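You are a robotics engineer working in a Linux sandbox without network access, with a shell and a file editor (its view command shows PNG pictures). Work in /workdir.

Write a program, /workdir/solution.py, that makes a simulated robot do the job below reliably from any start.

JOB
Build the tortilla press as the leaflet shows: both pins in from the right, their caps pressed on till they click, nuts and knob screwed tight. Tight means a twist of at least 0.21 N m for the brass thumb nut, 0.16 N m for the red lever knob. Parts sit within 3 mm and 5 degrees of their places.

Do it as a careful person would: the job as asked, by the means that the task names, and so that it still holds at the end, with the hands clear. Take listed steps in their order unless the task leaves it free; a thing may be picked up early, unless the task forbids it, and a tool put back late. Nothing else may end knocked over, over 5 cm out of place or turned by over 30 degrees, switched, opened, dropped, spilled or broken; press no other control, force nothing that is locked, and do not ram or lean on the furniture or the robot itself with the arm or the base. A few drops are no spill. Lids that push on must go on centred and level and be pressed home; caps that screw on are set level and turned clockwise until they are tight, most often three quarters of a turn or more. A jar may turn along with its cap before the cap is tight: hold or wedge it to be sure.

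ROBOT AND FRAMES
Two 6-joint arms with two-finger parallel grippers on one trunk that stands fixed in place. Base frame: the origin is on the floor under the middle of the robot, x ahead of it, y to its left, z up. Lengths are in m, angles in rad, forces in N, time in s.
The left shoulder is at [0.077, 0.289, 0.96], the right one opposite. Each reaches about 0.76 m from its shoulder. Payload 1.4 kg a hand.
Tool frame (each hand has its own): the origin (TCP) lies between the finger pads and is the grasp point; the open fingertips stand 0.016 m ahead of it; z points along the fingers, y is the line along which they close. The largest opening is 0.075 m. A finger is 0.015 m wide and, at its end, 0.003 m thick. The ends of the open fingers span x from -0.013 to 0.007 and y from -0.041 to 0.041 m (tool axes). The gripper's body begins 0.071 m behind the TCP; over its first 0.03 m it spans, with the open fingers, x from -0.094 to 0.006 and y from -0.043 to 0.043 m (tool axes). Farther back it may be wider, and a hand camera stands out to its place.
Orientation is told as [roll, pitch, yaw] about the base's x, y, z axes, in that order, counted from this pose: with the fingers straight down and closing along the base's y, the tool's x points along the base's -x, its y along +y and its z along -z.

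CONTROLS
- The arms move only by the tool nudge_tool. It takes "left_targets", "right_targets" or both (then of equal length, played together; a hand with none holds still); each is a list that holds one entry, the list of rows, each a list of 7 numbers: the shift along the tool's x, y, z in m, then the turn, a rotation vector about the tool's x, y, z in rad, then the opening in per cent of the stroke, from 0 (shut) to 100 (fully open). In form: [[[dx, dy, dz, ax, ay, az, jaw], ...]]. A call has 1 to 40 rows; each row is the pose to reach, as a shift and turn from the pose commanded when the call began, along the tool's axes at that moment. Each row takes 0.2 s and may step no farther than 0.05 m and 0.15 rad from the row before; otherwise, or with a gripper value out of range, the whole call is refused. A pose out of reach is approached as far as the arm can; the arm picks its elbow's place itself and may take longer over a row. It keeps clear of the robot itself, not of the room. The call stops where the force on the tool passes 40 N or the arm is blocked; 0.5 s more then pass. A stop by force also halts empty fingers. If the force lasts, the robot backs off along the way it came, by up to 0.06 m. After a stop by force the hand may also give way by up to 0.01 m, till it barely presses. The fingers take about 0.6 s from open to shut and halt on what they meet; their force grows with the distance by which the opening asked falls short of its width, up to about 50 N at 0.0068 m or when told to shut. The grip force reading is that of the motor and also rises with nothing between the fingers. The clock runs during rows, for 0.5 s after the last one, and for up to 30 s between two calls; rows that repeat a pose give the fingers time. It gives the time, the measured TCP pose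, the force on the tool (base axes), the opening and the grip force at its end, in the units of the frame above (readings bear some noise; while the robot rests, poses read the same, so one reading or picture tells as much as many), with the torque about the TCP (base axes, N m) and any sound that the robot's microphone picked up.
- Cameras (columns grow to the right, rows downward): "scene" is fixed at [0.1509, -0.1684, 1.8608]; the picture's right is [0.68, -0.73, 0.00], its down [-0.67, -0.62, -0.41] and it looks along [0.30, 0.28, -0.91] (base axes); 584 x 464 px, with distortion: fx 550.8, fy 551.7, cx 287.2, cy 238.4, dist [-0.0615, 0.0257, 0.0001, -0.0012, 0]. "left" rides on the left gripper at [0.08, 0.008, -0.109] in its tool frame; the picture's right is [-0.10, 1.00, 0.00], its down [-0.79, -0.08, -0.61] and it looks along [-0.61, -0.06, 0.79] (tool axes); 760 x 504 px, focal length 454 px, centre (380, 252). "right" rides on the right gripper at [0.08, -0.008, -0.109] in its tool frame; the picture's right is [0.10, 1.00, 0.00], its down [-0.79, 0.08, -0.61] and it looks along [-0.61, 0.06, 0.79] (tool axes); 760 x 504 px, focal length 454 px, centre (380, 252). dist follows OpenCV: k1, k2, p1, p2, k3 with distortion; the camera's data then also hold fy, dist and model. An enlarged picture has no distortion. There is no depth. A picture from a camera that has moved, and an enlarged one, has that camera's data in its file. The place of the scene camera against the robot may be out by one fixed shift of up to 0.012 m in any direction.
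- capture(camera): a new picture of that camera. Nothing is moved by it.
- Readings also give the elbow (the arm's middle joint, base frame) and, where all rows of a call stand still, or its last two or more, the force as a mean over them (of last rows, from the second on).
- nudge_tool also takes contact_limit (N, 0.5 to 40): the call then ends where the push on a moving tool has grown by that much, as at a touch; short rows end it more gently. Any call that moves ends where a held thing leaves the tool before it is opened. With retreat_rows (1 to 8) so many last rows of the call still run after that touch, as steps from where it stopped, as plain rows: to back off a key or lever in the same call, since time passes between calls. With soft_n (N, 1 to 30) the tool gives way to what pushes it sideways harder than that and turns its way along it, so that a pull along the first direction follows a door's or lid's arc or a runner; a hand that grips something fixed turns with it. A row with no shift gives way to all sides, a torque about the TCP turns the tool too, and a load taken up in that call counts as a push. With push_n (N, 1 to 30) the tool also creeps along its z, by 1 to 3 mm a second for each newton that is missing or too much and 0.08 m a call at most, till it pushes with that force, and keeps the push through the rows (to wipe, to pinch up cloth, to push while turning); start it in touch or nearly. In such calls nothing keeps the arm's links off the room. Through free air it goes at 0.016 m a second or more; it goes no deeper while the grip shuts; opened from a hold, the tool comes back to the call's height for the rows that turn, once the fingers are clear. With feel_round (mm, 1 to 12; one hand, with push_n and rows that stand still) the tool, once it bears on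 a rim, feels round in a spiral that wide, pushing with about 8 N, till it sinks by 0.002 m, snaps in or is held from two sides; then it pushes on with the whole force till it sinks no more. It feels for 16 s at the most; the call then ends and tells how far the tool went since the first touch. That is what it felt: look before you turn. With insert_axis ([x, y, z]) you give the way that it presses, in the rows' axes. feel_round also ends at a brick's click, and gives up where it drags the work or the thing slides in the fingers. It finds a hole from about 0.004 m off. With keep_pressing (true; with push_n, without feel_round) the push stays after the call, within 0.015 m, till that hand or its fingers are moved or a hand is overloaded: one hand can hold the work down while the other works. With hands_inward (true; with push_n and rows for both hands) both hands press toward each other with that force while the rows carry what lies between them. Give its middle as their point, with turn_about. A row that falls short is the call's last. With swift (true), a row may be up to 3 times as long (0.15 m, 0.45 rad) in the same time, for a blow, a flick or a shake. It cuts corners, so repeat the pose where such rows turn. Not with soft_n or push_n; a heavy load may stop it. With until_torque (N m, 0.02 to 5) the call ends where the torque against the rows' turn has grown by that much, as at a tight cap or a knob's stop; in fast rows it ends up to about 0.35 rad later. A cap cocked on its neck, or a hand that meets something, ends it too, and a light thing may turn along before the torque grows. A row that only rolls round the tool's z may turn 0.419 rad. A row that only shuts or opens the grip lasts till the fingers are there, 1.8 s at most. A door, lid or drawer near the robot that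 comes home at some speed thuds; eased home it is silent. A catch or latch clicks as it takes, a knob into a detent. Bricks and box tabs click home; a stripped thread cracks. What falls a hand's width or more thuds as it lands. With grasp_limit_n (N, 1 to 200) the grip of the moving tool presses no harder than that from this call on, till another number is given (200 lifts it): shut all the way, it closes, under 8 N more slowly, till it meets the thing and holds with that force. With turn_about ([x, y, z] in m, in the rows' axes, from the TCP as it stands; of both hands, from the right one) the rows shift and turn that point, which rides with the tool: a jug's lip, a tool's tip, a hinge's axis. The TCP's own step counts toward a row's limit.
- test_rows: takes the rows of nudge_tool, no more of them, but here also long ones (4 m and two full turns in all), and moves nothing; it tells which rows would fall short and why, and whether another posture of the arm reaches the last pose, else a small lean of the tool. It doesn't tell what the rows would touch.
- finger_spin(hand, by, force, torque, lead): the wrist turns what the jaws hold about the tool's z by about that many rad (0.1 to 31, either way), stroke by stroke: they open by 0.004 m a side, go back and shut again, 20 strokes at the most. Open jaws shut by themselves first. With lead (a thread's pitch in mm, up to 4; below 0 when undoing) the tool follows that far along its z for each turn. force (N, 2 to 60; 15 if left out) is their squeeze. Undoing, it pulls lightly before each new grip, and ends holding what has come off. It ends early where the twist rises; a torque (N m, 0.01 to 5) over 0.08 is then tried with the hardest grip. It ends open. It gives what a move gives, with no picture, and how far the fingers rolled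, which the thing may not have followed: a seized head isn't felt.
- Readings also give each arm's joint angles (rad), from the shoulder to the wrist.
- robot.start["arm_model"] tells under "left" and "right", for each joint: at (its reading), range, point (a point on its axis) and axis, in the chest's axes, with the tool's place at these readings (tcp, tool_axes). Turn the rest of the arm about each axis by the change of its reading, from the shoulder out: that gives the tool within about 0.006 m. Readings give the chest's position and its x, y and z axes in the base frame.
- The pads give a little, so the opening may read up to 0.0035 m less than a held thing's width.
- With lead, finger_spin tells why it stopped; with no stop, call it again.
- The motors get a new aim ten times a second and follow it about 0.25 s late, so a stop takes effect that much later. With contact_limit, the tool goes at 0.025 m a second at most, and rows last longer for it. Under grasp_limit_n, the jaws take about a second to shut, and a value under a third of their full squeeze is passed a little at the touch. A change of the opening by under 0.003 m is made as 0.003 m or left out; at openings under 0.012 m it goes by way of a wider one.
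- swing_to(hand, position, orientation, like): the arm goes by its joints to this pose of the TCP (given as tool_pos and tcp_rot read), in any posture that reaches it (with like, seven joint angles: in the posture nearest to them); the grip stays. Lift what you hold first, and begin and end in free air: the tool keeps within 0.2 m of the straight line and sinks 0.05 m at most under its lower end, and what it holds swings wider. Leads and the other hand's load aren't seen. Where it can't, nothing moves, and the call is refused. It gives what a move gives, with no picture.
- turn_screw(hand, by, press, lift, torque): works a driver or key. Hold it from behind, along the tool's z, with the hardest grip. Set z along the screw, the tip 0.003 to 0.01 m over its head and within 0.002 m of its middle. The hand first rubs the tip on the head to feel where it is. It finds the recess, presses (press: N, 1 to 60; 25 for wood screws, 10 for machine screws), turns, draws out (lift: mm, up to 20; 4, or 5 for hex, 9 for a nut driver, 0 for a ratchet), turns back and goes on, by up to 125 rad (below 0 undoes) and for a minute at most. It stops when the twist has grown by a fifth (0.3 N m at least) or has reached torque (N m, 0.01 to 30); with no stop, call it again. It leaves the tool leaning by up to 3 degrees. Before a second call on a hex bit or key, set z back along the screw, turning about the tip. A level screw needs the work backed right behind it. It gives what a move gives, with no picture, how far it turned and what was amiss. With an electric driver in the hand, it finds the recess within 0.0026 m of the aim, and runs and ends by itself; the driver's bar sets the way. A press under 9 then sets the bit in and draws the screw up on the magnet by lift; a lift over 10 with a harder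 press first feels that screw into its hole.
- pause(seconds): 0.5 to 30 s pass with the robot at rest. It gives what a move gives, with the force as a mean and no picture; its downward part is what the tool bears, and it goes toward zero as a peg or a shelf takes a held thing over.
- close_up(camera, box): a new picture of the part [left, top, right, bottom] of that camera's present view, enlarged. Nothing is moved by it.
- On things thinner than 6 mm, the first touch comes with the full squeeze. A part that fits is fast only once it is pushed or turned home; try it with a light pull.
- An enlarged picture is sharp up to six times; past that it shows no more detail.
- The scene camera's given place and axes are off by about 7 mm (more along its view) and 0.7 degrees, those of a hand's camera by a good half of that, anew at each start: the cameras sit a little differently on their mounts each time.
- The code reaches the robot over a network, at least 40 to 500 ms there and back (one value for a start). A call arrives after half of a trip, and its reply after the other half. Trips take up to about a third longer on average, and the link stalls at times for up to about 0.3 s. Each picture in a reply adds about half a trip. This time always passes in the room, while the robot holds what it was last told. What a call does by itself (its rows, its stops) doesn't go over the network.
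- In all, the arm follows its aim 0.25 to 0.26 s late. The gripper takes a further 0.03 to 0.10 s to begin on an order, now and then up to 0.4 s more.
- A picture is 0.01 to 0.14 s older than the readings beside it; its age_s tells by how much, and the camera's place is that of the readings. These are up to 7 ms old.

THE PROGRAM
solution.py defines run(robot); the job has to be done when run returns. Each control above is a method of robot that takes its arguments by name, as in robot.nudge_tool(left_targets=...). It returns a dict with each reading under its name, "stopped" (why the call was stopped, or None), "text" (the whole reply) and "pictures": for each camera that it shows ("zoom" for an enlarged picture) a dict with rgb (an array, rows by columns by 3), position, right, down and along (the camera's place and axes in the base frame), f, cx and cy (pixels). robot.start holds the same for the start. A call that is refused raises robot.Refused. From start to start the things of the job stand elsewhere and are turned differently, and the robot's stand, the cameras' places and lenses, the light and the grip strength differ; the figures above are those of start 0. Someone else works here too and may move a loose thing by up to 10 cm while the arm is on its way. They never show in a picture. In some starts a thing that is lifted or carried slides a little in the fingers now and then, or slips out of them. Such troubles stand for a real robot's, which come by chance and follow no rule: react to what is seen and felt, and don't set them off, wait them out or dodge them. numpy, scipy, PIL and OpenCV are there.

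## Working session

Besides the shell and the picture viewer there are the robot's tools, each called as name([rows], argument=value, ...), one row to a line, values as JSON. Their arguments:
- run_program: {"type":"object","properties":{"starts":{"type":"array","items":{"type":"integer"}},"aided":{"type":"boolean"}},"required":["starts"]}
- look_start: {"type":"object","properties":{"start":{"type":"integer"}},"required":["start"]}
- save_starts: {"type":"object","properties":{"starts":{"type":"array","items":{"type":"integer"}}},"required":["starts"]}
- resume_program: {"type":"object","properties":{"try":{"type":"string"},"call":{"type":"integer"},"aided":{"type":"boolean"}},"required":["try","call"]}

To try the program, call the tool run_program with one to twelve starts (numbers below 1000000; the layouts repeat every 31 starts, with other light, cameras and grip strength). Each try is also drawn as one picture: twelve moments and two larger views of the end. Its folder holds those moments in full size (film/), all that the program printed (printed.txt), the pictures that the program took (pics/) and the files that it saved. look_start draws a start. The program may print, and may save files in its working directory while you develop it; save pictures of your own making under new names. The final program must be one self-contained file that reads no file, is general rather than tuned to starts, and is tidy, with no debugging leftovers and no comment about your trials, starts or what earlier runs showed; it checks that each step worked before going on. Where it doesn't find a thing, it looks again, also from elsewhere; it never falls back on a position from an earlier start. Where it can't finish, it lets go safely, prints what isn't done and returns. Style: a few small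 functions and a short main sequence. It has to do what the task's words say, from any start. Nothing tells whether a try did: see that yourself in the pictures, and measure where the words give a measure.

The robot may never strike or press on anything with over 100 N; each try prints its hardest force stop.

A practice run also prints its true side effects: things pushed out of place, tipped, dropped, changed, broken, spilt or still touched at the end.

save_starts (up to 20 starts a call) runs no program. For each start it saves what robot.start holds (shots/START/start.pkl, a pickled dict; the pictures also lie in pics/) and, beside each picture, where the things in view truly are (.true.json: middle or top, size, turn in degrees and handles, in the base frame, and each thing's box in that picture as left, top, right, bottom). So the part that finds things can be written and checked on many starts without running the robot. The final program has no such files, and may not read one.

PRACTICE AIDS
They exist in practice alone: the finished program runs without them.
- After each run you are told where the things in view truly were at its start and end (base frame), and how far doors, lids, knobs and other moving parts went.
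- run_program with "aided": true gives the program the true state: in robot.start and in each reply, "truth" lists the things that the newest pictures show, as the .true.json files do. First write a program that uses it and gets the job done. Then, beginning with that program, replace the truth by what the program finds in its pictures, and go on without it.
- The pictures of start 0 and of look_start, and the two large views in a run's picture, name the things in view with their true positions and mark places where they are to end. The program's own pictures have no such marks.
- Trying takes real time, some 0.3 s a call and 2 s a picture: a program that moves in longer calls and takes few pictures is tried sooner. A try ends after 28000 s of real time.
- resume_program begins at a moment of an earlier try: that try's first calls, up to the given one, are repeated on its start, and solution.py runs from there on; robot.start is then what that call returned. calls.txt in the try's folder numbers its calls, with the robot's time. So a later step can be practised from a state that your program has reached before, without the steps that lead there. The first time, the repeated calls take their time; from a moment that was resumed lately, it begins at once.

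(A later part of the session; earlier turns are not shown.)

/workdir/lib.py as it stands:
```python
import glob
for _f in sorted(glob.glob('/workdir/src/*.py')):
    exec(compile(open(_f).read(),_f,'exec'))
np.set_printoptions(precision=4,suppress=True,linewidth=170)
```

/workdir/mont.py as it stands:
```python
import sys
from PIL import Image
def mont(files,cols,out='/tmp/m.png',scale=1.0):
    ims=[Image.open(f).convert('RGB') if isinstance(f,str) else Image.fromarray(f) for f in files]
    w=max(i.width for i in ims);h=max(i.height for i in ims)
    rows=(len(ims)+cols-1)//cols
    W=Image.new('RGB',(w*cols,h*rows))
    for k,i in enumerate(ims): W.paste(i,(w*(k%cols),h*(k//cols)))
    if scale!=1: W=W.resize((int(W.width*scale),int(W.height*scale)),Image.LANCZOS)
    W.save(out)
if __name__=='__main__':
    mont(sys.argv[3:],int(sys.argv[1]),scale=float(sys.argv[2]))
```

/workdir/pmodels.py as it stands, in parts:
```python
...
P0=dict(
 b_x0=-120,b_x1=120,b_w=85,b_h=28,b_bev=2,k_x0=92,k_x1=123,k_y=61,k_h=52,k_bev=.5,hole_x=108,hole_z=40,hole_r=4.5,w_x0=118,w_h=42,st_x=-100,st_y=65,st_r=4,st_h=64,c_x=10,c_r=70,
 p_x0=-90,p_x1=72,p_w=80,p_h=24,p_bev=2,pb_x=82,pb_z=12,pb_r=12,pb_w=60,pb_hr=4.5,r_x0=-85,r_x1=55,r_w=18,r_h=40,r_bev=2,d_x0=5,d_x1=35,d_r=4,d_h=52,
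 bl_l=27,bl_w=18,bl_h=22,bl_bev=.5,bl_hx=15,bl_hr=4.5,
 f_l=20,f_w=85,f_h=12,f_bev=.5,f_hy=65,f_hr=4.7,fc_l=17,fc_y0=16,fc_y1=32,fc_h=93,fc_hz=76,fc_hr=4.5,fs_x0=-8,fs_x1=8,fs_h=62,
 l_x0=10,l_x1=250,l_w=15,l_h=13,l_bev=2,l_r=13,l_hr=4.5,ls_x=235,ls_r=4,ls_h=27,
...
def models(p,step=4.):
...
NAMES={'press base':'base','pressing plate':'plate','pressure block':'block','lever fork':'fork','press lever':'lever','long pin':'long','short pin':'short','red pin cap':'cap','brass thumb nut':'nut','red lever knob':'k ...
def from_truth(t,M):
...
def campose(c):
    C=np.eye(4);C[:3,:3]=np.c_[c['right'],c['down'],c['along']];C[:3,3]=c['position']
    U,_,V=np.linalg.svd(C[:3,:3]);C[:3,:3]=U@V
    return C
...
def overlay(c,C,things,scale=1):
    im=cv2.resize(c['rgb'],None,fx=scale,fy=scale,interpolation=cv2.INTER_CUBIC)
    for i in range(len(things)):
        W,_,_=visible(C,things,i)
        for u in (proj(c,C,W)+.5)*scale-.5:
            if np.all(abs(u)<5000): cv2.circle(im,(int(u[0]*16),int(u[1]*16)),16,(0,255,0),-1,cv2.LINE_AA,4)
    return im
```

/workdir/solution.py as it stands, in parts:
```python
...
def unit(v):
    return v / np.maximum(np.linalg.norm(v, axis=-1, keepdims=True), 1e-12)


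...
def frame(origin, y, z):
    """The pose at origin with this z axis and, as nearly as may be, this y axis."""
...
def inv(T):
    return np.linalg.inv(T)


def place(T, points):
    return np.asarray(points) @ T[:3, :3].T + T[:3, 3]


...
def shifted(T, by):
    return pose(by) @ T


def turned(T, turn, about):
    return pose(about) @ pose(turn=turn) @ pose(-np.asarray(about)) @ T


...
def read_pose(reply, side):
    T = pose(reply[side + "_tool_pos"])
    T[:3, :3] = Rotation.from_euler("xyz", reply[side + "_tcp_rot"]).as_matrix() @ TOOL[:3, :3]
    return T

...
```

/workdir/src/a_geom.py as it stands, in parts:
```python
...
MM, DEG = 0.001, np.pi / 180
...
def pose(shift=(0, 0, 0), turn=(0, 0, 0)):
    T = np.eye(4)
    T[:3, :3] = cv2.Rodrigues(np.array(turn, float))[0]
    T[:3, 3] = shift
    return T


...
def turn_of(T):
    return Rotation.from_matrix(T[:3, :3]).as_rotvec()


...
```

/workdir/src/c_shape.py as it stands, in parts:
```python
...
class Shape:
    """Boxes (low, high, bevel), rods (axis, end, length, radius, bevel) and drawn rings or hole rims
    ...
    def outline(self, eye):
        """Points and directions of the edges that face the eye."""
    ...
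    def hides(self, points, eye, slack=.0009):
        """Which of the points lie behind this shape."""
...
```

run_program(starts=[4,13,1], aided=true)

```text
start 4: the program ran to its end; ended at 188 s after 108 calls; force stops 0; side effects: none; picture: runs/005_start4/film.png
truly, at the start (base frame, m): press base middle [0.449, 0.118, 0.772], turned -94.0 degrees; pressing plate middle [0.494, 0.352, 0.774], turned -91.0 degrees; pressure block middle [0.336, 0.36, 0.759], turned 8.0 degrees; lever fork middle [0.587, -0.125, 0.795], turned -90.0 degrees; press lever middle [0.454, 0.493, 0.768], turned -91.0 degrees; long pin middle [0.465, -0.131, 0.764], turned 0.0 degrees; short pin middle [0.405, -0.071, 0.764], turned 0.0 degrees; red pin cap middle [0.404, -0.16, 0.757], turned 180.0 degrees; red pin cap middle [0.404, -0.215, 0.757], turned 180.0 degrees; brass thumb nut middle [0.306, -0.034, 0.758], turned -144.0 degrees; brass thumb nut middle [0.331, -0.094, 0.758], turned -147.0 degrees; red lever knob middle [0.327, -0.205, 0.765], turned 45.0 degrees; blue prep board middle [0.451, 0.398, 0.744], turned -91.0 degrees; black prep board middle [0.45, -0.13, 0.752], turned -90.0 degrees
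truly, at the end (base frame, m): press base middle [0.449, 0.118, 0.772], turned -94.0 degrees; pressing plate middle [0.494, 0.352, 0.774], turned -91.0 degrees; pressure block middle [0.336, 0.36, 0.759], turned 8.0 degrees; lever fork middle [0.587, -0.125, 0.795], turned -90.0 degrees; press lever middle [0.454, 0.493, 0.768], turned -91.0 degrees; long pin middle [0.465, -0.131, 0.764], turned 0.0 degrees; short pin middle [0.405, -0.071, 0.764], turned 0.0 degrees; red pin cap middle [0.404, -0.16, 0.757], turned 180.0 degrees; red pin cap middle [0.404, -0.215, 0.757], turned 180.0 degrees; brass thumb nut middle [0.306, -0.034, 0.758], turned -144.0 degrees; brass thumb nut middle [0.331, -0.094, 0.758], turned -147.0 degrees; red lever knob middle [0.327, -0.205, 0.765], turned 45.0 degrees; red peg middle [0.36, -0.715, 0.748], turned -6.0 degrees; blue prep board middle [0.451, 0.398, 0.744], turned -91.0 degrees; green peg middle [0.365, -0.77, 0.748], turned 5.0 degrees; pink peg middle [0.35, -0.825, 0.748], turned -2.0 degrees
1 -0.1 -8.6 -4.3 -9.2] [1.4, 0.2, 0.5] 64.0
go left 22 None [-0.5 -0.3 -1.7 -3.8 -2.7 -7. ] [1.1, 0.4, 0.0] 69.5
go left 15 None [ 0.9  1.1 -1.1  4.7  4.2  4.8] [-0.9, -0.3, 0.5] 73.7
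go left 16 None [-1.9 -1.8  1.   5.7 -0.4 -6.3] [1.7, -0.3, -0.4] 78.0
go left 23 None [ 1.6  1.7  0.4 -9.7  2.8  8.6] [0.8, 0.9, -0.5] 83.8
go left 25 None [-0.7 -0.9 -0.4  3.3  3.4 -9. ] [-1.1, -0.2, -0.5] 89.9
go left 16 None [ 0.4  0.4  1.5 -6.2 -4.   5.1] [-0.4, -1.1, -0.7] 94.2
go left 10 None [ 0.8 -2.5  0.3 10.  -1.5 -5.6] [0.8, -0.9, 0.4] 97.4
swing left [ 0.   1.1  0.  -7.  -3.  -0. ]
go right 19 None [ 1.6 -0.4  0.8 -5.1  4.1  5.8] [0.5, 0.7, -0.2] 104.0
go right 9 None [-1.7 -0.8  0.1  1.2 -4.6 -8.3] [-1.1, -1.1, -1.2] 107.0
go right 20 None [-0.7 -3.1  1.3  5.7 -1.  -5.2] [1.4, 0.9, -0.6] 112.1
go right 18 None [ 1.4 -2.3  0.3  3.7  6.4 -0.4] [1.0, 0.1, 0.2] 116.9
go right 14 None [-1.   0.9 -0.6 -7.  -3.9 -4.4] [-2.0, -1.4, 0.0] 120.8
go right 12 None [-0.3  1.6 -0.9 -3.8  4.6  4.4] [-0.1, -0.4, -0.4] 124.3
go right 4 None [ 0.2  0.  -2.9  2.1  4.  -8.5] [-0.6, -0.5, 0.2] 126.3
go right 8 None [-0.9 -1.5 -0.3  2.1  2.2 -5.8] [0.6, 0.4, 1.2] 129.0
go right 12 None [-0.4  1.6  0.5 -4.3 -4.8 -5.1] [-2.0, -0.2, 0.4] 132.6
go right 11 None [-0.6  1.9 -0.1 -3.5  6.   6. ] [-0.6, 0.9, 0.0] 135.9
go right 7 None [ 0.4 -1.7  1.2 11.2  6.2 -0.3] [-0.2, 0.2, -0.4] 138.4
go right 9 None [-0.4  1.3  0.3 -8.1  2.1 -3.6] [-1.8, -1.7, -0.8] 141.4
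go right 8 None [-0.8 -0.2  1.1  2.5 -4.9 -0.5] [0.9, 0.3, 0.5] 144.1
go right 18 None [-1.2  1.9 -1.7 -1.5 -3.8  9. ] [-1.3, -0.7, -0.7] 148.8
go right 8 None [ 0.5  0.   1.8  4.6 -0.3  2.6] [0.3, 0.8, 0.8] 151.6
go right 5 None [-0.8 -1.9 -0.5  3.4  5.2 -3.4] [0.1, 0.1, -0.3] 153.7
go right 11 None [ 2.   1.7  0.5 -8.8  4.   5.8] [1.0, 1.0, -0.3] 157.1
go right 15 None [-1.8  0.8 -0.3 -9.3 -6.  -4.6] [1.4, -0.5, -0.5] 161.2
go right 7 None [ 1.7 -0.3  1.   3.8  7.2 -8.4] [2.2, 0.9, -0.9] 163.7
go right 7 None [-0.9  2.1  0.   0.5 -9.3  2.2] [-1.1, -0.4, 0.0] 166.3
go right 15 None [ 1.3  0.9  1.5 -7.6  5.9  7.4] [1.1, 1.5, -0.6] 170.4
go right 8 None [-2.1  0.6 -1.   8.9  2.4  2.2] [-2.2, -0.1, -0.3] 173.2
go right 11 None [-0.7 -0.7  0.9  1.6  3.1  5.1] [-0.9, -1.4, 0.3] 176.5
go right 14 None [-1.9  0.5 -1.3  2.3 -7.6 -2.8] [-0.8, -0.7, 0.4] 180.4
go right 7 None [ 0.8 -1.9  0.3  6.2  2.6 -2.9] [1.5, 0.4, -0.6] 183.0
go right 10 None [ 0.4  1.5 -0.3 -4.4 -2.5 -9. ] [0.4, -0.5, 1.0] 186.1
swing right [-0.7 -1.2 -0.4 14.  -6.   2. ]

start 13: the program ran to its end; ended at 172 s after 108 calls; force stops 0; side effects: none; picture: runs/005_start13/film.png
truly, at the start (base frame, m): press base middle [0.505, 0.146, 0.772], turned -93.0 degrees; pressing plate middle [0.543, 0.36, 0.774], turned -89.0 degrees; pressure block middle [0.362, 0.383, 0.759], turned -59.0 degrees; lever fork middle [0.604, -0.121, 0.795], turned -87.0 degrees; press lever middle [0.447, 0.518, 0.768], turned -66.0 degrees; long pin middle [0.515, -0.136, 0.764], turned 3.0 degrees; short pin middle [0.452, -0.079, 0.764], turned 3.0 degrees; red pin cap middle [0.455, -0.168, 0.757], turned -177.0 degrees; red pin cap middle [0.458, -0.223, 0.757], turned -177.0 degrees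; brass thumb nut middle [0.407, -0.022, 0.758], turned 95.0 degrees; brass thumb nut middle [0.37, -0.099, 0.758], turned -55.0 degrees; red lever knob middle [0.401, -0.241, 0.765], turned 105.0 degrees; red peg middle [0.41, -0.715, 0.748], turned -6.0 degrees; black prep board middle [0.499, -0.136, 0.752], turned -87.0 degrees; green peg middle [0.415, -0.77, 0.748], turned 5.0 degrees
truly, at the end (base frame, m): press base middle [0.505, 0.146, 0.772], turned -93.0 degrees; pressing plate middle [0.543, 0.36, 0.774], turned -89.0 degrees; pressure block middle [0.362, 0.383, 0.759], turned -59.0 degrees; lever fork middle [0.604, -0.121, 0.795], turned -87.0 degrees; press lever middle [0.447, 0.518, 0.768], turned -66.0 degrees; long pin middle [0.515, -0.136, 0.764], turned 3.0 degrees; short pin middle [0.452, -0.079, 0.764], turned 3.0 degrees; red pin cap middle [0.455, -0.168, 0.757], turned -177.0 degrees; red pin cap middle [0.458, -0.223, 0.757], turned -177.0 degrees; brass thumb nut middle [0.407, -0.022, 0.758], turned 95.0 degrees; brass thumb nut middle [0.37, -0.099, 0.758], turned -55.0 degrees; red lever knob middle [0.401, -0.241, 0.765], turned 105.0 degrees; red peg middle [0.41, -0.715, 0.748], turned -6.0 degrees; blue prep board middle [0.499, 0.404, 0.744], turned -89.0 degrees; green peg middle [0.415, -0.77, 0.748], turned 5.0 degrees; pink peg middle [0.4, -0.825, 0.748], turned -2.0 degrees
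 -0.3  2.   7.6  2.7] [1.0, -0.6, 0.3] 65.5
go left 9 None [-0.6  0.9 -0.7 -5.4 -8.9 -0.8] [-1.1, -1.0, -0.3] 68.3
go left 12 None [-0.9 -0.6  1.  -1.7 -3.7 -7.8] [-0.7, -0.1, -0.1] 71.8
go left 11 None [-0.6 -0.1 -1.9 -4.9 -2.6 -5.9] [-1.1, 0.7, -0.9] 75.1
go left 10 None [ 1.6 -1.6  1.4 10.9  2.5 -7.2] [1.0, 0.4, 0.0] 78.2
go left 19 None [ 1.1  0.  -0.4 -2.7  3.5  2.8] [0.4, 0.7, 0.6] 83.0
go left 15 None [-0.3 -0.7 -0.7  5.  -5.  -8.2] [1.3, -0.9, 0.8] 87.1
go left 5 None [ 1.5 -1.   0.2  5.1  3.8  8.3] [1.8, 0.2, 1.2] 89.2
swing left [ -0.6   1.1   0.8 -12.    0.   -5. ]
go right 15 None [ 0.3 -1.5  0.1 10.9 -0.9 -5.9] [0.4, -0.1, 0.4] 94.8
go right 15 None [-0.4 -0.4 -0.6  7.6  0.4  6. ] [-1.7, 0.1, -0.7] 98.9
go right 6 None [-0.   0.1  1.2 -5.3 -1.6 -0.8] [-0.1, -0.4, -0.4] 101.2
go right 13 None [-0.3  0.7  0.1 -6.5 -1.1 -1.3] [-1.9, -0.1, -0.2] 104.8
go right 18 None [ 1.6 -0.3  0.3  3.8  9.1  8. ] [0.9, 0.7, 0.4] 109.5
go right 4 None [-0.2 -1.4 -1.5  7.8  0.9  4.8] [-0.3, -0.5, 0.1] 111.4
go right 16 None [ 0.8  1.2 -0.5 -5.5  7.2 -6.4] [-0.5, -2.0, -0.1] 115.6
go right 15 None [ 0.9  0.8 -1.7 -4.   0.4  0.9] [0.4, -1.0, -0.3] 119.7
go right 7 None [ 1.1 -1.   0.1  3.6  6.5 -4.6] [0.3, 1.5, -0.4] 122.2
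go right 7 None [-2.   0.4 -0.1 -3.8 -5.9  5.3] [-2.3, -1.8, -0.6] 124.6
go right 7 None [ 0.8 -0.2  1.   3.5 10.3  7.2] [1.1, 0.7, -0.8] 127.1
go right 9 None [-1.4 -0.2 -0.1 -4.8 -7.8  8.4] [-1.5, -2.3, -1.4] 129.9
go right 8 None [ 1.5 -0.2  1.5  5.   8.7 -7.9] [1.2, 0.6, 0.3] 132.6
go right 12 None [ 0.2  1.  -0.4 -1.4  7.2  1.1] [-0.4, 0.7, 1.0] 136.1
go right 8 None [-0.1 -0.9 -1.4  6.3  2.2  7.5] [-1.3, -1.0, 0.4] 138.7
go right 17 None [ 0.1  1.3 -0.6 -5.3 -4.   7.6] [-0.7, -0.7, 0.0] 143.2
go right 4 None [-0.6  2.1  1.3 -9.7 -3.1 -0.2] [0.7, 1.3, 0.0] 145.1
go right 6 None [ 2.1 -0.7 -0.3  1.4  4.8 -2.4] [-1.3, -0.1, -0.5] 147.3
go right 8 None [ 0.1  2.   0.6 -6.5 -0.5 -4.3] [1.5, 0.1, -0.4] 150.0
go right 6 None [-0.   0.1 -0.1 -0.2 -9.7 -5.8] [-1.2, -0.7, -0.7] 152.2
go right 5 None [-0.7  0.6  1.3 -6.4 -6.4 -3.9] [-0.2, 0.8, -0.4] 154.3
go right 16 None [-0.3 -2.1 -0.8  5.2 -4.6 -3. ] [-0.8, -1.4, 0.3] 158.6
go right 11 None [ 1.1 -1.3 -0.1  3.3  3.5  8.6] [1.4, 0.6, 0.1] 161.9
go right 6 None [-0.5 -0.1  1.1 -4.9 -6.6  7.4] [0.4, 1.1, -0.1] 164.1
go right 13 None [-0.6  1.3 -1.6 -2.8  4.1 -4.9] [-2.3, -2.9, -0.7] 167.8
go right 8 None [-2.2  1.4  0.9 -3.2 -3.5 -2.4] [1.3, 1.1, 0.0] 170.5
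swing right [-1.7 -1.   0.8  3.  -6.   5. ]

start 1: the program ran to its end; ended at 163 s after 108 calls; force stops 0; side effects: none; picture: runs/005_start1/film.png
truly, at the start (base frame, m): press base middle [0.455, 0.063, 0.772], turned 89.0 degrees; pressing plate middle [0.457, 0.271, 0.774], turned -90.0 degrees; pressure block middle [0.313, 0.328, 0.759], turned -172.0 degrees; lever fork middle [0.555, -0.17, 0.795], turned -90.0 degrees; press lever middle [0.435, 0.448, 0.768], turned -89.0 degrees; long pin middle [0.466, -0.181, 0.764], turned 0.0 degrees; short pin middle [0.405, -0.121, 0.764], turned 0.0 degrees; red pin cap middle [0.404, -0.21, 0.757], turned 180.0 degrees; red pin cap middle [0.404, -0.265, 0.757], turned 180.0 degrees; brass thumb nut middle [0.288, 0.023, 0.75], turned 159.0 degrees; brass thumb nut middle [0.359, -0.065, 0.758], turned 118.0 degrees; red lever knob middle [0.334, -0.228, 0.765], turned 103.0 degrees; blue prep board middle [0.436, 0.353, 0.744], turned -89.0 degrees; red peg middle [0.36, -0.765, 0.748], turned -6.0 degrees; black prep board middle [0.45, -0.18, 0.752], turned -90.0 degrees
truly, at the end (base frame, m): press base middle [0.455, 0.063, 0.772], turned 89.0 degrees; pressing plate middle [0.457, 0.271, 0.774], turned -90.0 degrees; pressure block middle [0.313, 0.328, 0.759], turned -172.0 degrees; lever fork middle [0.555, -0.17, 0.795], turned -90.0 degrees; press lever middle [0.435, 0.448, 0.768], turned -89.0 degrees; long pin middle [0.466, -0.181, 0.764], turned 0.0 degrees; short pin middle [0.405, -0.121, 0.764], turned 0.0 degrees; red pin cap middle [0.404, -0.21, 0.757], turned 180.0 degrees; red pin cap middle [0.404, -0.265, 0.757], turned 180.0 degrees;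 brass thumb nut middle [0.288, 0.023, 0.75], turned 159.0 degrees; brass thumb nut middle [0.359, -0.065, 0.758], turned 118.0 degrees; red lever knob middle [0.334, -0.228, 0.765], turned 103.0 degrees; blue prep board middle [0.436, 0.353, 0.744], turned -89.0 degrees; red peg middle [0.36, -0.765, 0.748], turned -6.0 degrees; green peg middle [0.365, -0.82, 0.748], turned 5.0 degrees; blue tin middle [0.51, -0.805, 0.765], turned 90.0 degrees
 -0.7 -2.9 -2.9 -4. ] [-0.5, -0.5, 0.7] 62.4
go left 23 None [ 0.   2.3  1.  -5.6 -2.6  3. ] [1.9, 0.4, -0.3] 67.9
go left 16 None [ 0.8  0.7 -0.9 -4.3  0.2 -9.1] [-1.1, 0.5, -0.6] 72.1
go left 4 None [-0.1 -0.8 -0.9  0.5 -5.5  6.9] [-1.8, 0.6, -0.3] 73.8
go left 9 None [ 0.4  1.4  1.1 -4.6  2.8  3.6] [0.6, -0.6, -0.9] 76.5
go left 2 None [ 0.5 -1.4 -0.4  4.9 -2.7 -3. ] [1.1, -0.6, 0.3] 77.8
go left 10 None [ 1.4  0.   0.8  0.8  8.6 -5.9] [1.6, 0.5, 0.6] 80.7
go left 5 None [-0.  -2.4  0.2  7.3 -0.9 -2.8] [1.1, -0.5, -0.1] 82.7
swing left [-0.1  1.2  0.4 -7.  -0.   2. ]
go right 13 None [-1.9  1.  -3.  -4.5 -0.9  0.8] [-0.2, -0.4, 0.2] 87.7
go right 7 None [ 0.2  1.5 -0.7 -4.1  6.2  1.5] [1.0, 0.1, 0.8] 90.0
go right 17 None [ 1.8 -1.2 -0.8 -3.4  5.4 -7.7] [-0.4, -1.1, 0.5] 94.3
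go right 11 None [-0.5  0.6 -0.8  7.1 -6.1  8.2] [-1.1, -1.5, 0.1] 97.5
go right 7 None [-0.4  0.9  0.1 -0.   3.5  6.5] [0.7, 0.8, -0.3] 99.8
go right 9 None [ 0.2 -0.7 -0.8 10.1 -0.9 -3.7] [-1.1, -1.4, -0.8] 102.5
go right 19 None [-0.3 -1.2  0.9  7.9 -1.2  1.6] [1.3, 0.4, 0.3] 107.2
go right 13 None [-1.4  0.4 -0.6 -5.  -9.   4.6] [-1.1, -0.8, -0.7] 110.7
go right 14 None [ 2.1 -1.8  0.3  4.9  9.2 -7.5] [0.1, -0.4, -0.6] 114.4
go right 13 None [-0.6 -0.4 -0.5 10.7  2.7  4.7] [-2.6, 0.1, -0.9] 117.9
go right 5 None [-1.2 -1.3  1.1 11.5 -1.5 -9.4] [-0.1, -0.1, 0.3] 119.8
go right 3 None [-1.   2.3  1.  -9.1 -0.1 -3.9] [0.5, -0.7, 0.0] 121.5
go right 3 None [-0.6  0.5 -0.5  5.9 -0.6  2.6] [-1.8, 0.0, -0.9] 123.0
go right 10 None [-0.7  1.   1.4 -6.8 -3.   7.7] [0.3, 0.6, 0.6] 125.9
go right 16 None [ 0.7  1.7 -0.6 -6.4  0.8 -6.7] [-0.3, 0.3, -0.1] 130.0
go right 5 None [ 1.9  0.6 -1.4 -2.4 11.4 -5.9] [1.3, 0.6, 1.0] 131.9
go right 7 None [ 0.2  1.3 -1.  -6.3  3.6 -6.3] [-1.8, -1.4, -1.5] 134.2
go right 23 None [-1.1  1.   1.6 -0.9 -0.6  6.3] [0.9, 0.6, 1.4] 139.8
go right 4 None [ -0.5   0.2   1.3 -11.1  -5.6  -0.6] [0.8, 0.9, 0.6] 141.4
go right 9 None [-0.3 -2.8 -0.2  4.3 -4.8 -4.2] [-1.9, -2.1, -0.3] 144.3
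go right 15 None [ -2.5  -0.3   1.1   3.6  -9.7 -10. ] [1.1, -0.4, -0.4] 148.2
go right 10 None [ 0.6 -0.9  0.2 -4.7  7.3  4.3] [-0.8, 0.2, 0.3] 151.1
go right 6 None [ 0.1  0.2  0.3 -5.   6.9 -2.1] [-1.2, -2.0, 0.2] 153.2
go right 4 None [-0.  -0.7  0.8  7.6 -4.4  3.2] [2.6, -0.1, 0.6] 154.9
go right 17 None [-1.6 -0.5 -0.4 -0.1 -6.5  5.9] [0.1, 0.5, 0.5] 159.3
go right 6 None [ 0.4 -1.3 -1.3  5.5  4.3  9.1] [-1.0, -0.8, -0.6] 161.4
swing right [ 0.  -1.5 -0.2  5.   3.  -3. ]
```

```bash
cd /workdir; head -32 runs/005_start4/printed.txt; ls -la runs/005_start4/
```

```text
swing left [-0.1  0.7 -0.2 -7.  -3.  -3. ]
swing right [-1.2  0.3 -1.1  2.  -2.   3. ]
go left 14 None [-0.7 -0.5  2.8  4.7  2.4 -3.5] [0.6, -0.8, 0.8] 6.3
go left 21 None [ 1.6  0.9 -0.3  0.5 -4.4  6.7] [-2.5, 1.6, -0.4] 11.7
go left 6 None [ 0.9  2.   2.4 -4.  -2.8 -1. ] [-2.3, -0.9, -0.2] 14.0
go left 11 None [ 1.  -1.8  0.8  5.8  7.3 -9. ] [0.9, -0.6, -0.3] 17.3
go left 6 None [ 3.4 -1.5  3.4  4.1 -7.4 -4.6] [1.8, -0.4, 0.1] 19.6
go left 7 None [ 0.8  2.3  1.1 -2.8 -2.4  1.9] [1.1, -0.2, 0.7] 22.2
go left 17 None [ -0.8   0.8   1.8 -10.1  -0.7   5.6] [0.2, 0.4, 0.4] 26.7
go left 12 None [-1.6 -0.9  0.2 -2.3 -6.1 -0.7] [-1.4, -1.3, -0.1] 30.2
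go left 7 None [ 1.4 -0.   0.5 -1.5  6.6  7.1] [0.7, -0.4, -0.3] 32.8
go left 16 None [ 1.  -1.5 -1.4  3.6 10.8 -8.2] [1.6, -0.6, 0.5] 37.1
go left 5 None [-0.7 -1.2 -0.9 -5.2 -0.5  1.6] [-1.3, -0.5, -0.5] 39.2
go left 8 None [ -0.9  -0.1  -1.    3.8 -11.8   6.1] [-0.6, 0.2, 0.1] 41.9
go left 8 None [ 0.5  1.3 -0.1 -6.6  1.5 -1.5] [1.2, 0.9, 0.8] 44.6
go left 17 None [ -0.1  -2.8   0.5   5.8   0.  -10.6] [1.3, 0.0, -0.5] 49.2
go left 18 None [-0.8 -0.1  0.3 -8.9 -5.  10.6] [-1.0, -1.4, 0.0] 54.0
go left 7 None [-0.2 -0.9 -0.5 -0.5 -5.2 -4.7] [-1.4, -1.0, -1.0] 56.5
go left 9 None [-0.7  2.3  4.5 -1.   9.1  3.6] [1.3, 0.0, -0.3] 59.5
go left 8 None [  1.9   1.4   0.9 -11.7   5.    7. ] [1.3, -0.4, -0.5] 62.2
go left 3 None [-0.4  1.1 -0.1 -8.6 -4.3 -9.2] [1.4, 0.2, 0.5] 64.0
go left 22 None [-0.5 -0.3 -1.7 -3.8 -2.7 -7. ] [1.1, 0.4, 0.0] 69.5
go left 15 None [ 0.9  1.1 -1.1  4.7  4.2  4.8] [-0.9, -0.3, 0.5] 73.7
go left 16 None [-1.9 -1.8  1.   5.7 -0.4 -6.3] [1.7, -0.3, -0.4] 78.0
go left 23 None [ 1.6  1.7  0.4 -9.7  2.8  8.6] [0.8, 0.9, -0.5] 83.8
go left 25 None [-0.7 -0.9 -0.4  3.3  3.4 -9. ] [-1.1, -0.2, -0.5] 89.9
go left 16 None [ 0.4  0.4  1.5 -6.2 -4.   5.1] [-0.4, -1.1, -0.7] 94.2
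go left 10 None [ 0.8 -2.5  0.3 10.  -1.5 -5.6] [0.8, -0.9, 0.4] 97.4
swing left [ 0.   1.1  0.  -7.  -3.  -0. ]
go right 19 None [ 1.6 -0.4  0.8 -5.1  4.1  5.8] [0.5, 0.7, -0.2] 104.0
go right 9 None [-1.7 -0.8  0.1  1.2 -4.6 -8.3] [-1.1, -1.1, -1.2] 107.0
go right 20 None [-0.7 -3.1  1.3  5.7 -1.  -5.2] [1.4, 0.9, -0.6] 112.1
total 59808
drwxr-xr-x  4 agent agent     4096 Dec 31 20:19 .
drwxr-xr-x 11 agent agent     4096 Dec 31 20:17 ..
-rw-r--r--  1 agent agent     2153 Jan  1  1970 calls.txt
drwxr-xr-x  2 agent agent     4096 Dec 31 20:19 film
-rw-r--r--  1 agent agent  1364596 Jan  1  1970 film.png
-rw-r--r--  1 agent agent 59842150 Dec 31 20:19 log.pkl
drwxr-xr-x  2 agent agent     4096 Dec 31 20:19 pics
-rw-r--r--  1 agent agent     3895 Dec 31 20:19 printed.txt
-rw-r--r--  1 agent agent     6904 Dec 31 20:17 solution.py
```

```bash
cd /workdir
cat > src/d_view.py <<'E'

# ---------------------------------------------------------------- pictures

class Picture:
    BINS = 8

    def __init__(self, data):
        self.rgb, self.f, self.centre = data["rgb"], data["f"], np.array([data["cx"], data["cy"]])
        self.size = np.array(self.rgb.shape[1::-1])
        self.told = frame(data["position"], data["down"], data["along"])
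        self.tone = cv2.GaussianBlur(np.log(self.rgb.astype(np.float32) + 30), (0, 0), .8)
        self.maps = {}

    def project(self, points):
        return points[..., :2] / np.maximum(points[..., 2:], .01) * self.f + self.centre

    def rays(self, pixels):
        return np.c_[(pixels - self.centre) / self.f, np.ones(len(pixels))]

    def inside(self, pixels, margin=3):
        return ((pixels > margin) & (pixels < self.size - 1 - margin)).all(-1)

    def edge_maps(self, blur):
        """For each direction, how near an edge of that direction is, less what is usual thereabouts."""
        if not self.maps:
            gx, gy = (cv2.Sobel(self.tone, cv2.CV_32F, dx, 1 - dx, scale=1 / 8) for dx in (1, 0))
            xx, yy, xy = (cv2.GaussianBlur((a * b).sum(2), (0, 0), 1) for a, b in ((gx, gx), (gy, gy), (gx, gy)))
            power, angle = np.hypot(xx - yy, 2 * xy), np.arctan2(2 * xy, xx - yy)
            power = power / (power + .035 ** 2)
            self.maps[0] = [power * np.maximum(np.cos(angle - k * 2 * np.pi / self.BINS), 0) ** 3 for k in range(self.BINS)]
        if blur not in self.maps:
            disc = cv2.getStructuringElement(cv2.MORPH_ELLIPSE, (2 * (blur // 2) + 1,) * 2)
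            near = [cv2.GaussianBlur(cv2.dilate(m.astype(np.float32), disc), (0, 0), blur / 2) for m in self.maps[0]]
            self.maps[blur] = np.array([np.pad(m - .5 * cv2.blur(m, (41, 41)), 1) for m in near])
        return self.maps[blur]

    def edge_score(self, pixels, normals, blur):
        k = np.round(np.arctan2(normals[..., 1], normals[..., 0]) * self.BINS / np.pi).astype(int) % self.BINS
        at = np.clip(pixels + 1.5, 0, self.size + 1).astype(int)
        return self.edge_maps(blur)[k, at[..., 1], at[..., 0]]

    def edges_near(self, pixels, normals, reach):
        """Offsets along each normal, and the weight of the edge found there, if any."""
        steps = np.arange(-reach - 1.5, reach + 2, .5)
        tangents = normals[:, ::-1] * [1, -1]
        profile = 0
        for k in (-1.5, 0, 1.5):
            at = ((pixels + k * tangents)[:, None] + normals[:, None] * steps[:, None]).astype(np.float32)
            profile = profile + cv2.remap(self.tone, at, None, cv2.INTER_CUBIC, borderMode=cv2.BORDER_REPLICATE) / 3
        slope = np.linalg.norm(profile[:, 2:] - profile[:, :-2], axis=2)
        a, b, c = slope[:, :-2], slope[:, 1:-1], slope[:, 2:]
        peak = (b > a) & (b >= c)
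        offsets = steps[2:-2] + np.where(peak, .25 * (c - a) / np.maximum(2 * b - a - c, 1e-9), 0)
        return offsets, peak * b ** 2 / (b ** 2 + .04 ** 2)


def softly_match(offsets, weights, expected, width):
    """Where the edges near the expected offsets lie, and how far each can be trusted."""
    w = weights * np.exp(-.5 * ((offsets - expected[:, None]) / np.reshape(width, (-1, 1))) ** 2)
    total = w.sum(1)
    return (w * offsets).sum(1) / np.maximum(total, 1e-9), total / (total + .25)

E
cat > off1.py <<'E'
from pmodels import *
import pickle,sys
def finger_boxes(g):
    g=g*500
    B=[]
    for s in(-1,1):
        for z0,z1,x0,t in((-4,16,-14,6),(-24,-4,-28,12),(-44,-24,-48,20),(-71,-44,-94,28)):
            B.append(((x0,min(s*(g-1),s*(g+t)),z0),(8,max(s*(g-1),s*(g+t)),z1),0))
    B.append(((-94,-50,-101),(7,50,-68),0))
    return Shape(B,step=50)
MOUNT={'left':None,'right':None}
def samples(pic,C,things,occ):
    out=[]
    for i,(S,T) in enumerate(things):
        at,al,keep=S.outline(place(inv(T),C[:3,3]))
        W=place(T,at);p=place(inv(C),W);u=pic.project(p)
        ok=pic.inside(u)&(p[:,2]>.03)
        W,p,u,al,keep=W[ok],p[ok],u[ok],al[ok],keep[ok]
        hid=np.zeros(len(W),bool)
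        for S2,T2 in things+occ: hid|=S2.hides(place(inv(T2),W),place(inv(T2),C[:3,3]))
        W,p,u,al,keep=W[~hid],p[~hid],u[~hid],al[~hid],keep[~hid]
        t=pic.project(p+al@T[:3,:3].T@C[:3,:3]*1e-4)-u
        ok=np.linalg.norm(t,axis=1)>.25e-4*pic.f/p[:,2]
        t=unit(t)
        out.append((np.full(ok.sum(),i),keep[ok],W[ok],p[ok],u[ok],(t[:,::-1]*[1,-1])[ok]))
    return [np.concatenate(c) for c in zip(*out)]
def pixjac(pic,C,W,p,about):
    # d pixel / d world twist (shift, turn about 'about') of the point
    D=np.zeros((len(p),2,3));D[:,0,0]=D[:,1,1]=1;D[:,:,2]=-p[:,:2]/p[:,2:]
    D=D*(pic.f/p[:,2])[:,None,None]@C[:3,:3].T
    return np.concatenate([D,np.cross((W-about)[:,None],D)],axis=2)
def bump(T,d,about): return shifted(turned(T,d[3:],about),d[:3])
def fitcam(pic,C,things,occf,sig,rng):
    about=C[:3,3].copy()
    for rep in range(2):
        i,keep,W,p,u,n=samples(pic,C,things,occf(C))
        if len(i)<30: return C,0
        sel=rng.permutation(len(i))[:400]
        J=-pixjac(pic,C,W[sel],p[sel],about)
        pop=rng.normal(size=(3000,6))*sig
        for blur in ((12,8,6,6,4,4,2,2) if rep==0 else (4,4,2,2,2)):
            sc=pic.edge_score(u[sel]+np.einsum('nij,kj->kni',J,pop),n[sel],blur).mean(1)
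            el=pop[np.argsort(-sc)[:40]]
            cov=np.cov(el.T)*.4+np.diag((sig*.02)**2)
            pop=np.r_[el,el[rng.integers(0,40,800)]+rng.multivariate_normal(np.zeros(6),cov,800)]
        C=bump(C,el[0],about);sig=sig*.25
    for width in(2,1.5,1,1):
        i,keep,W,p,u,n=samples(pic,C,things,occf(C))
        off,wt=pic.edges_near(u,n,5)
        J=-np.einsum('ni,nij->nj',n,pixjac(pic,C,W,p,about));d=np.zeros(6)
        for it in range(6):
            r,w=softly_match(off,wt,J@d,width)
            d=np.linalg.solve((J.T*w)@J+np.eye(6)*1e2,(J.T*w)@r)
        C=bump(C,d,about)
    return C,w.mean()
if __name__=='__main__':
    M=models(P0);rng=np.random.default_rng(0);res={}
    for s in (4,13,1):
        T,log=pickle.load(open(f'runs/005_start{s}/log.pkl','rb'))
        parts=[from_truth(t,M) for t in T if t['name'] in NAMES]
        things=[(M[n],P) for n,P in parts]
        Cs=[]
        for e in log:
            pic=Picture(e['pic']);mount=inv(read_pose(e['reply'],e['side']))@pic.told
            H=finger_boxes(e['reply'][e['side']+'_grip_width'])
            C,q=fitcam(pic,pic.told,things,lambda C:[(H,C@inv(mount))],np.array([.008]*3+[.05]*3),rng)
            Cs.append((C,q))
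        print(s,[round(q,2) for C,q in Cs])
        res[s]=(parts,Cs)
    pickle.dump(res,open('/tmp/off1.pkl','wb'))
E
time python3 off1.py | sed 's/np.float..//g'; python3 - <<'E'
from off1 import *
from mont import mont
res=pickle.load(open('/tmp/off1.pkl','rb'));M=models(P0)
T,log=pickle.load(open(f'runs/005_start4/log.pkl','rb'))
parts,Cs=res[4]
mont([overlay(log[k]['pic'],Cs[k][0],[(M[n],P) for n,P in parts]) for k in(1,5,10,30,35,41)],3,scale=.8)
E
```

```text
4 [(0.68), (0.62), (0.54), (0.64), (0.59), (0.61), (0.64), (0.61), (0.63), (0.65), (0.63), (0.54), (0.57), (0.67), (0.59), (0.59), (0.57), (0.62), (0.69), (0.67), (0.53), (0.59), (0.54), (0.66), (0.63), (0.67), (0.65), (0.62), (0.64), (0.66), (0.61), (0.64), (0.61), (0.66), (0.64), (0.62), (0.63), (0.62), (0.65), (0.63), (0.63), (0.65), (0.61), (0.65), (0.61), (0.62), (0.6), (0.62), (0.6), (0.62), (0.62), (0.63)]
13 [(0.71), (0.68), (0.69), (0.67), (0.69), (0.68), (0.65), (0.67), (0.69), (0.66), (0.69), (0.69), (0.63), (0.65), (0.65), (0.72), (0.73), (0.7), (0.7), (0.69), (0.67), (0.7), (0.67), (0.7), (0.68), (0.66), (0.67), (0.66), (0.68), (0.69), (0.67), (0.71), (0.69), (0.65), (0.66), (0.66), (0.69), (0.68), (0.66), (0.71), (0.64), (0.67), (0.67), (0.66), (0.69), (0.67), (0.68), (0.67), (0.67), (0.69), (0.69), (0.7)]
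1 [(0.64), (0.63), (0.66), (0.62), (0.68), (0.67), (0.67), (0.67), (0.68), (0.67), (0.68), (0.65), (0.64), (0.62), (0.69), (0.65), (0.67), (0.69), (0.69), (0.63), (0.7), (0.65), (0.62), (0.61), (0.7), (0.61), (0.7), (0.68), (0.64), (0.68), (0.72), (0.64), (0.69), (0.68), (0.7), (0.65), (0.66), (0.68), (0.67), (0.69), (0.63), (0.63), (0.7), (0.69), (0.69), (0.66), (0.7), (0.66), (0.67), (0.63), (0.66), (0.7)]
real	1m14.696s
user	1m12.712s
sys	0m1.871s
```

View /tmp/m.png

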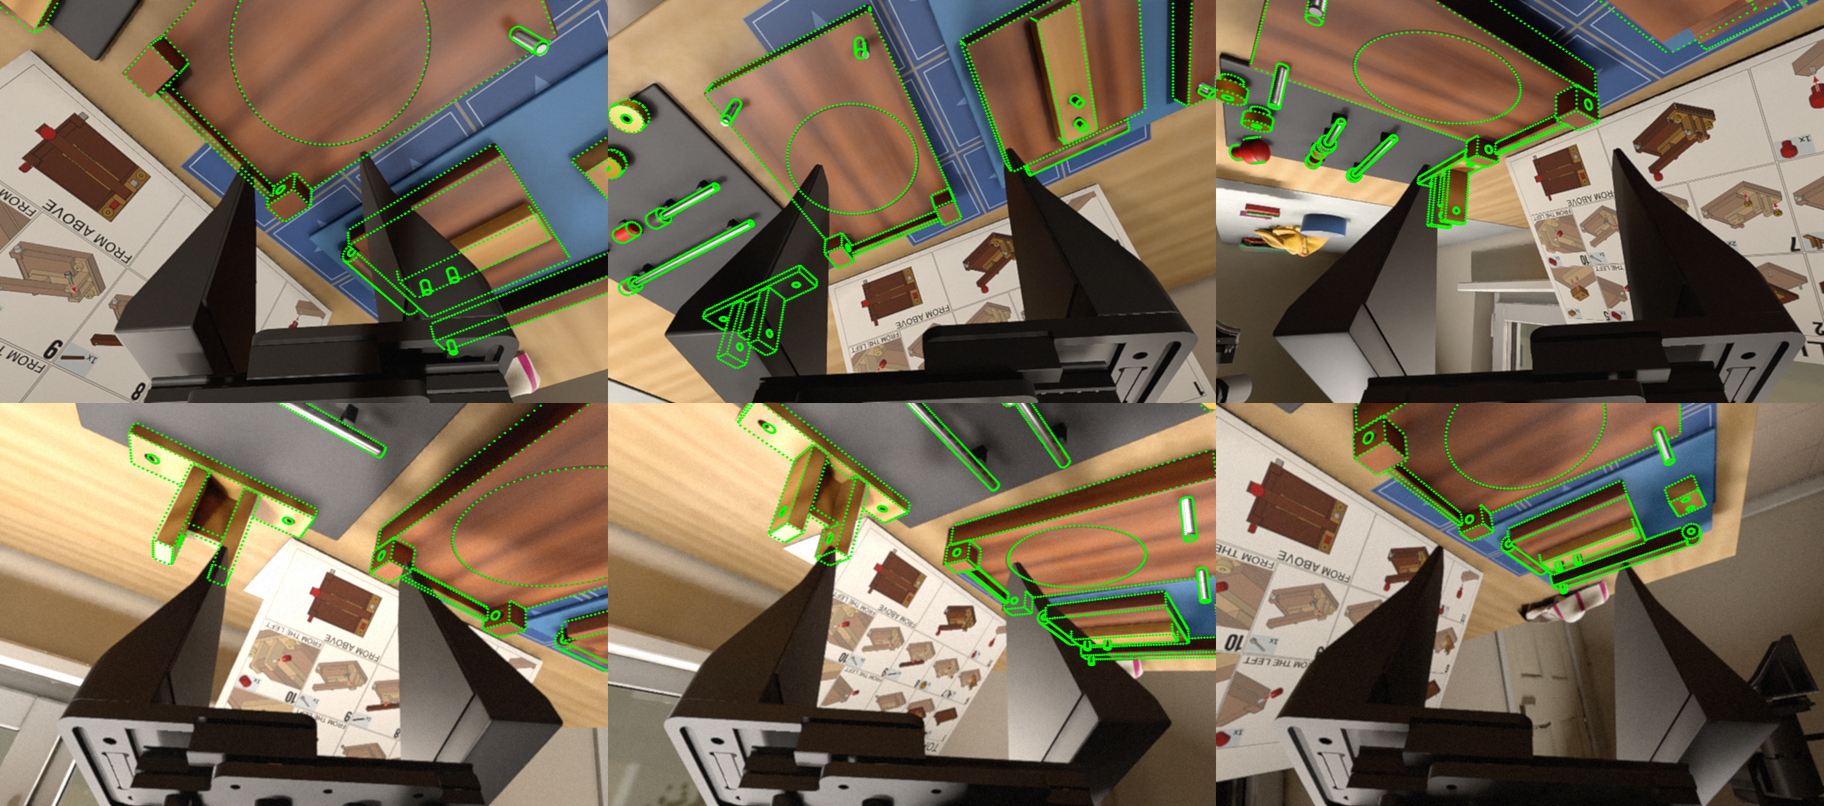

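```bash
cd /workdir; cat > off2.py <<'E'
from off1 import *
import json
res=pickle.load(open('/tmp/off1.pkl','rb'))
p=dict(P0)
import os
if os.path.exists('params.json'): p.update(json.load(open('params.json')))
fixed=['b_w','p_w','f_w','bl_l','hole_x','pb_x','k_bev','bl_bev','f_bev']
keys=[k for k in p if k not in fixed]
runs=list(res)
logs={s:pickle.load(open(f'runs/005_start{s}/log.pkl','rb')) for s in runs}
M=models(p)
# knob heading by search
for s in runs:
    parts,Cs=res[s]
    k=[i for i,(n,_) in enumerate(parts) if n=='knob'][0]
    t=[t for t in logs[s][0] if t['name']=='red lever knob'][0]
    c=(M['knob'].skin.min(0)+M['knob'].skin.max(0))/2
    cand=[pose(t['centre'])@pose(turn=Z*a*DEG)@pose(turn=Y*85*DEG)@pose(-c) for a in range(0,360,5)]
    sc=np.zeros(len(cand))
    for e,(C,q) in list(zip(logs[s][1],Cs))[26:]:
        pic=Picture(e['pic'])
        if not pic.inside(pic.project(place(inv(C),t['centre']))): continue
        for j,T in enumerate(cand):
            i,keep,W,pp,u,n=samples(pic,C,[(M['knob'],T)],[]); sc[j]+=pic.edge_score(u,n,2).sum()
    parts[k]=('knob',cand[sc.argmax()]);print(s,'knob',sc.argmax()*5,t['yaw'])
prior={s:[T.copy() for n,T in res[s][0]] for s in runs}
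for outer,width in enumerate([2.5,2,1.5,1.2,1,1,.8]):
    M=models(p);Mk={}
    for k in keys:
        for eps in(1e-3,-1e-3):
            q=dict(p);q[k]+=eps;m=models(q)
            if all(len(m[n].at)==len(M[n].at) for n in M): break
        Mk[k]=({n:m[n] for n in M if len(m[n].at)==len(M[n].at) and (abs(m[n].at-M[n].at).max()+abs(m[n].bevel-M[n].bevel).max())>0},eps)
    nk=len(keys);offs={};N=nk
    for s in runs: offs[s]=N;N+=6*len(res[s][0])
    H=np.zeros((N,N));g=np.zeros(N);store=[]
    for j,k in enumerate(keys): H[j,j]+=1/3**2
    for s in runs:
        parts,Cs=res[s];things=[(M[n],T) for n,T in parts]
        for i,(n,T) in enumerate(parts):
            o=offs[s]+6*i;P=prior[s][i]
            flat=n in('base','plate','fork','nut')
            sg=np.array([.002,.002,.00005 if flat else .002]+[.0003 if flat else .05]*2+[.01 if n!='knob' else .1])
            if n=='base': sg[[0,1,5]]=.0002,.0002,.002
            d=np.r_[P[:3,3]-T[:3,3],turn_of(P@inv(T))]
            if flat: d[2]=(.74 if T[2,3]<.744 else .748)-T[2,3]
            H[o:o+6,o:o+6]+=np.diag(sg**-2.);g[o:o+6]+=d/sg**2
        for ci,(e,(C,q)) in enumerate(zip(logs[s][1],Cs)):
            pic=Picture(e['pic']);mount=inv(read_pose(e['reply'],e['side']))@pic.told
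            Hd=finger_boxes(e['reply'][e['side']+'_grip_width'])
            I,keep,W,pp,u,n=samples(pic,C,things,[(Hd,C@inv(mount))])
            off,wt=pic.edges_near(u,n,6);r,w=softly_match(off,wt,np.zeros(len(u)),width)
            Jc=-np.einsum('ni,nij->nj',n,pixjac(pic,C,W,pp,C[:3,3]));J=np.zeros((len(u),N))
            for i,(name,T) in enumerate(parts):
                m=I==i
                if not m.any(): continue
                Jp=np.einsum('ni,nij->nj',n[m],pixjac(pic,C,W[m],pp[m],T[:3,3]))
                J[m,offs[s]+6*i:offs[s]+6*i+6]=Jp
                eye=place(inv(T),C[:3,3]);a0,_,k0=M[name].outline(eye)
                full=np.zeros((len(M[name].at),3));full[k0]=a0
                for j,k in enumerate(keys):
                    if name in Mk[k][0]:
                        a1,_,k1=Mk[k][0][name].outline(eye);f1=full.copy();f1[k1]=a1
                        dd=(f1-full)[keep[m]]/Mk[k][1];dd[np.linalg.norm(dd,axis=1)>.005]=0
                        J[m,j]=((dd@T[:3,:3].T)*Jp[:,:3]).sum(1)
            w=w*.5
            A=(Jc.T*w)@Jc+np.eye(6)*10;B=(Jc.T*w)@J;gc=(Jc.T*w)@r;Ai=np.linalg.inv(A)
            H+=(J.T*w)@J-B.T@Ai@B;g+=(J.T*w)@r-B.T@Ai@gc;store.append((s,ci,Ai,B,gc,(w*2).mean()))
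    d=np.linalg.solve(H,g)*1.4
    for j,k in enumerate(keys): p[k]+=d[j]
    for s in runs:
        for i,(n,T) in enumerate(res[s][0]): res[s][0][i]=(n,bump(T,d[offs[s]+6*i:][:6],T[:3,3]))
    for s,ci,Ai,B,gc,q in store:
        C=res[s][1][ci][0];res[s][1][ci]=(bump(C,Ai@(gc*1.4-B@d),C[:3,3].copy()),q)
    print(outer,np.mean([x[-1] for x in store]),abs(d[:nk]).max())
print(' '.join('%s=%.1f'%(k,v) for k,v in p.items()))
json.dump(p,open('params.json','w'));pickle.dump(res,open('off2.pkl','wb'))
E
time python3 off2.py
```

```text
4 knob 45 45.0
13 knob 105 105.0
1 knob 105 103.0
0 0.8139308859500601 1.7150148731057442
1 0.8028466921140267 1.7072435516596245
2 0.7753278514361659 1.2029705453100514
3 0.7526394706076592 0.9113348738807466
4 0.7329030356397485 0.7149259724670307
5 0.7391162646905841 1.0457430969105739
6 0.7111110739707465 1.0540789662069974
b_x0=-119.2 b_x1=124.4 b_w=85.0 b_h=29.9 b_bev=4.2 k_x0=96.1 k_x1=127.9 k_y=62.0 k_h=52.5 k_bev=0.5 hole_x=108.0 hole_z=40.8 hole_r=4.2 w_x0=120.2 w_h=40.2 st_x=-97.4 st_y=67.6 st_r=3.4 st_h=63.2 c_x=12.6 c_r=70.5 p_x0=-92.5 p_x1=74.1 p_w=80.0 p_h=20.3 p_bev=1.0 pb_x=82.0 pb_z=11.1 pb_r=10.9 pb_w=61.3 pb_hr=4.0 r_x0=-88.7 r_x1=52.9 r_w=19.9 r_h=40.6 r_bev=5.3 d_x0=-0.7 d_x1=28.7 d_r=3.3 d_h=51.1 bl_l=27.0 bl_w=18.1 bl_h=21.5 bl_bev=0.5 bl_hx=13.9 bl_hr=4.3 f_l=20.3 f_w=85.0 f_h=11.2 f_bev=0.5 f_hy=68.0 f_hr=3.9 fc_l=17.8 fc_y0=15.8 fc_y1=29.8 fc_h=92.4 fc_hz=74.7 fc_hr=4.1 fs_x0=-7.9 fs_x1=4.0 fs_h=61.1 l_x0=8.0 l_x1=248.8 l_w=14.7 l_h=11.7 l_bev=0.9 l_r=12.4 l_hr=3.9 ls_x=233.5 ls_r=2.6 ls_h=26.0 pin_r=3.9 head_r=8.9 head_l=16.3 lp=182.2 sp=72.7 cap_r=8.9 cap_l=20.9 cap_bev=1.5 n_r0=9.7 n_h0=7.1 n_r=13.7 n_h=19.2 n_hr=3.6 kn_r0=10.0 kn_h0=15.8 kn_r=16.5 kn_h=41.3 kn_bev=6.3
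real	0m54.196s
user	1m42.305s
sys	0m0.326s
```

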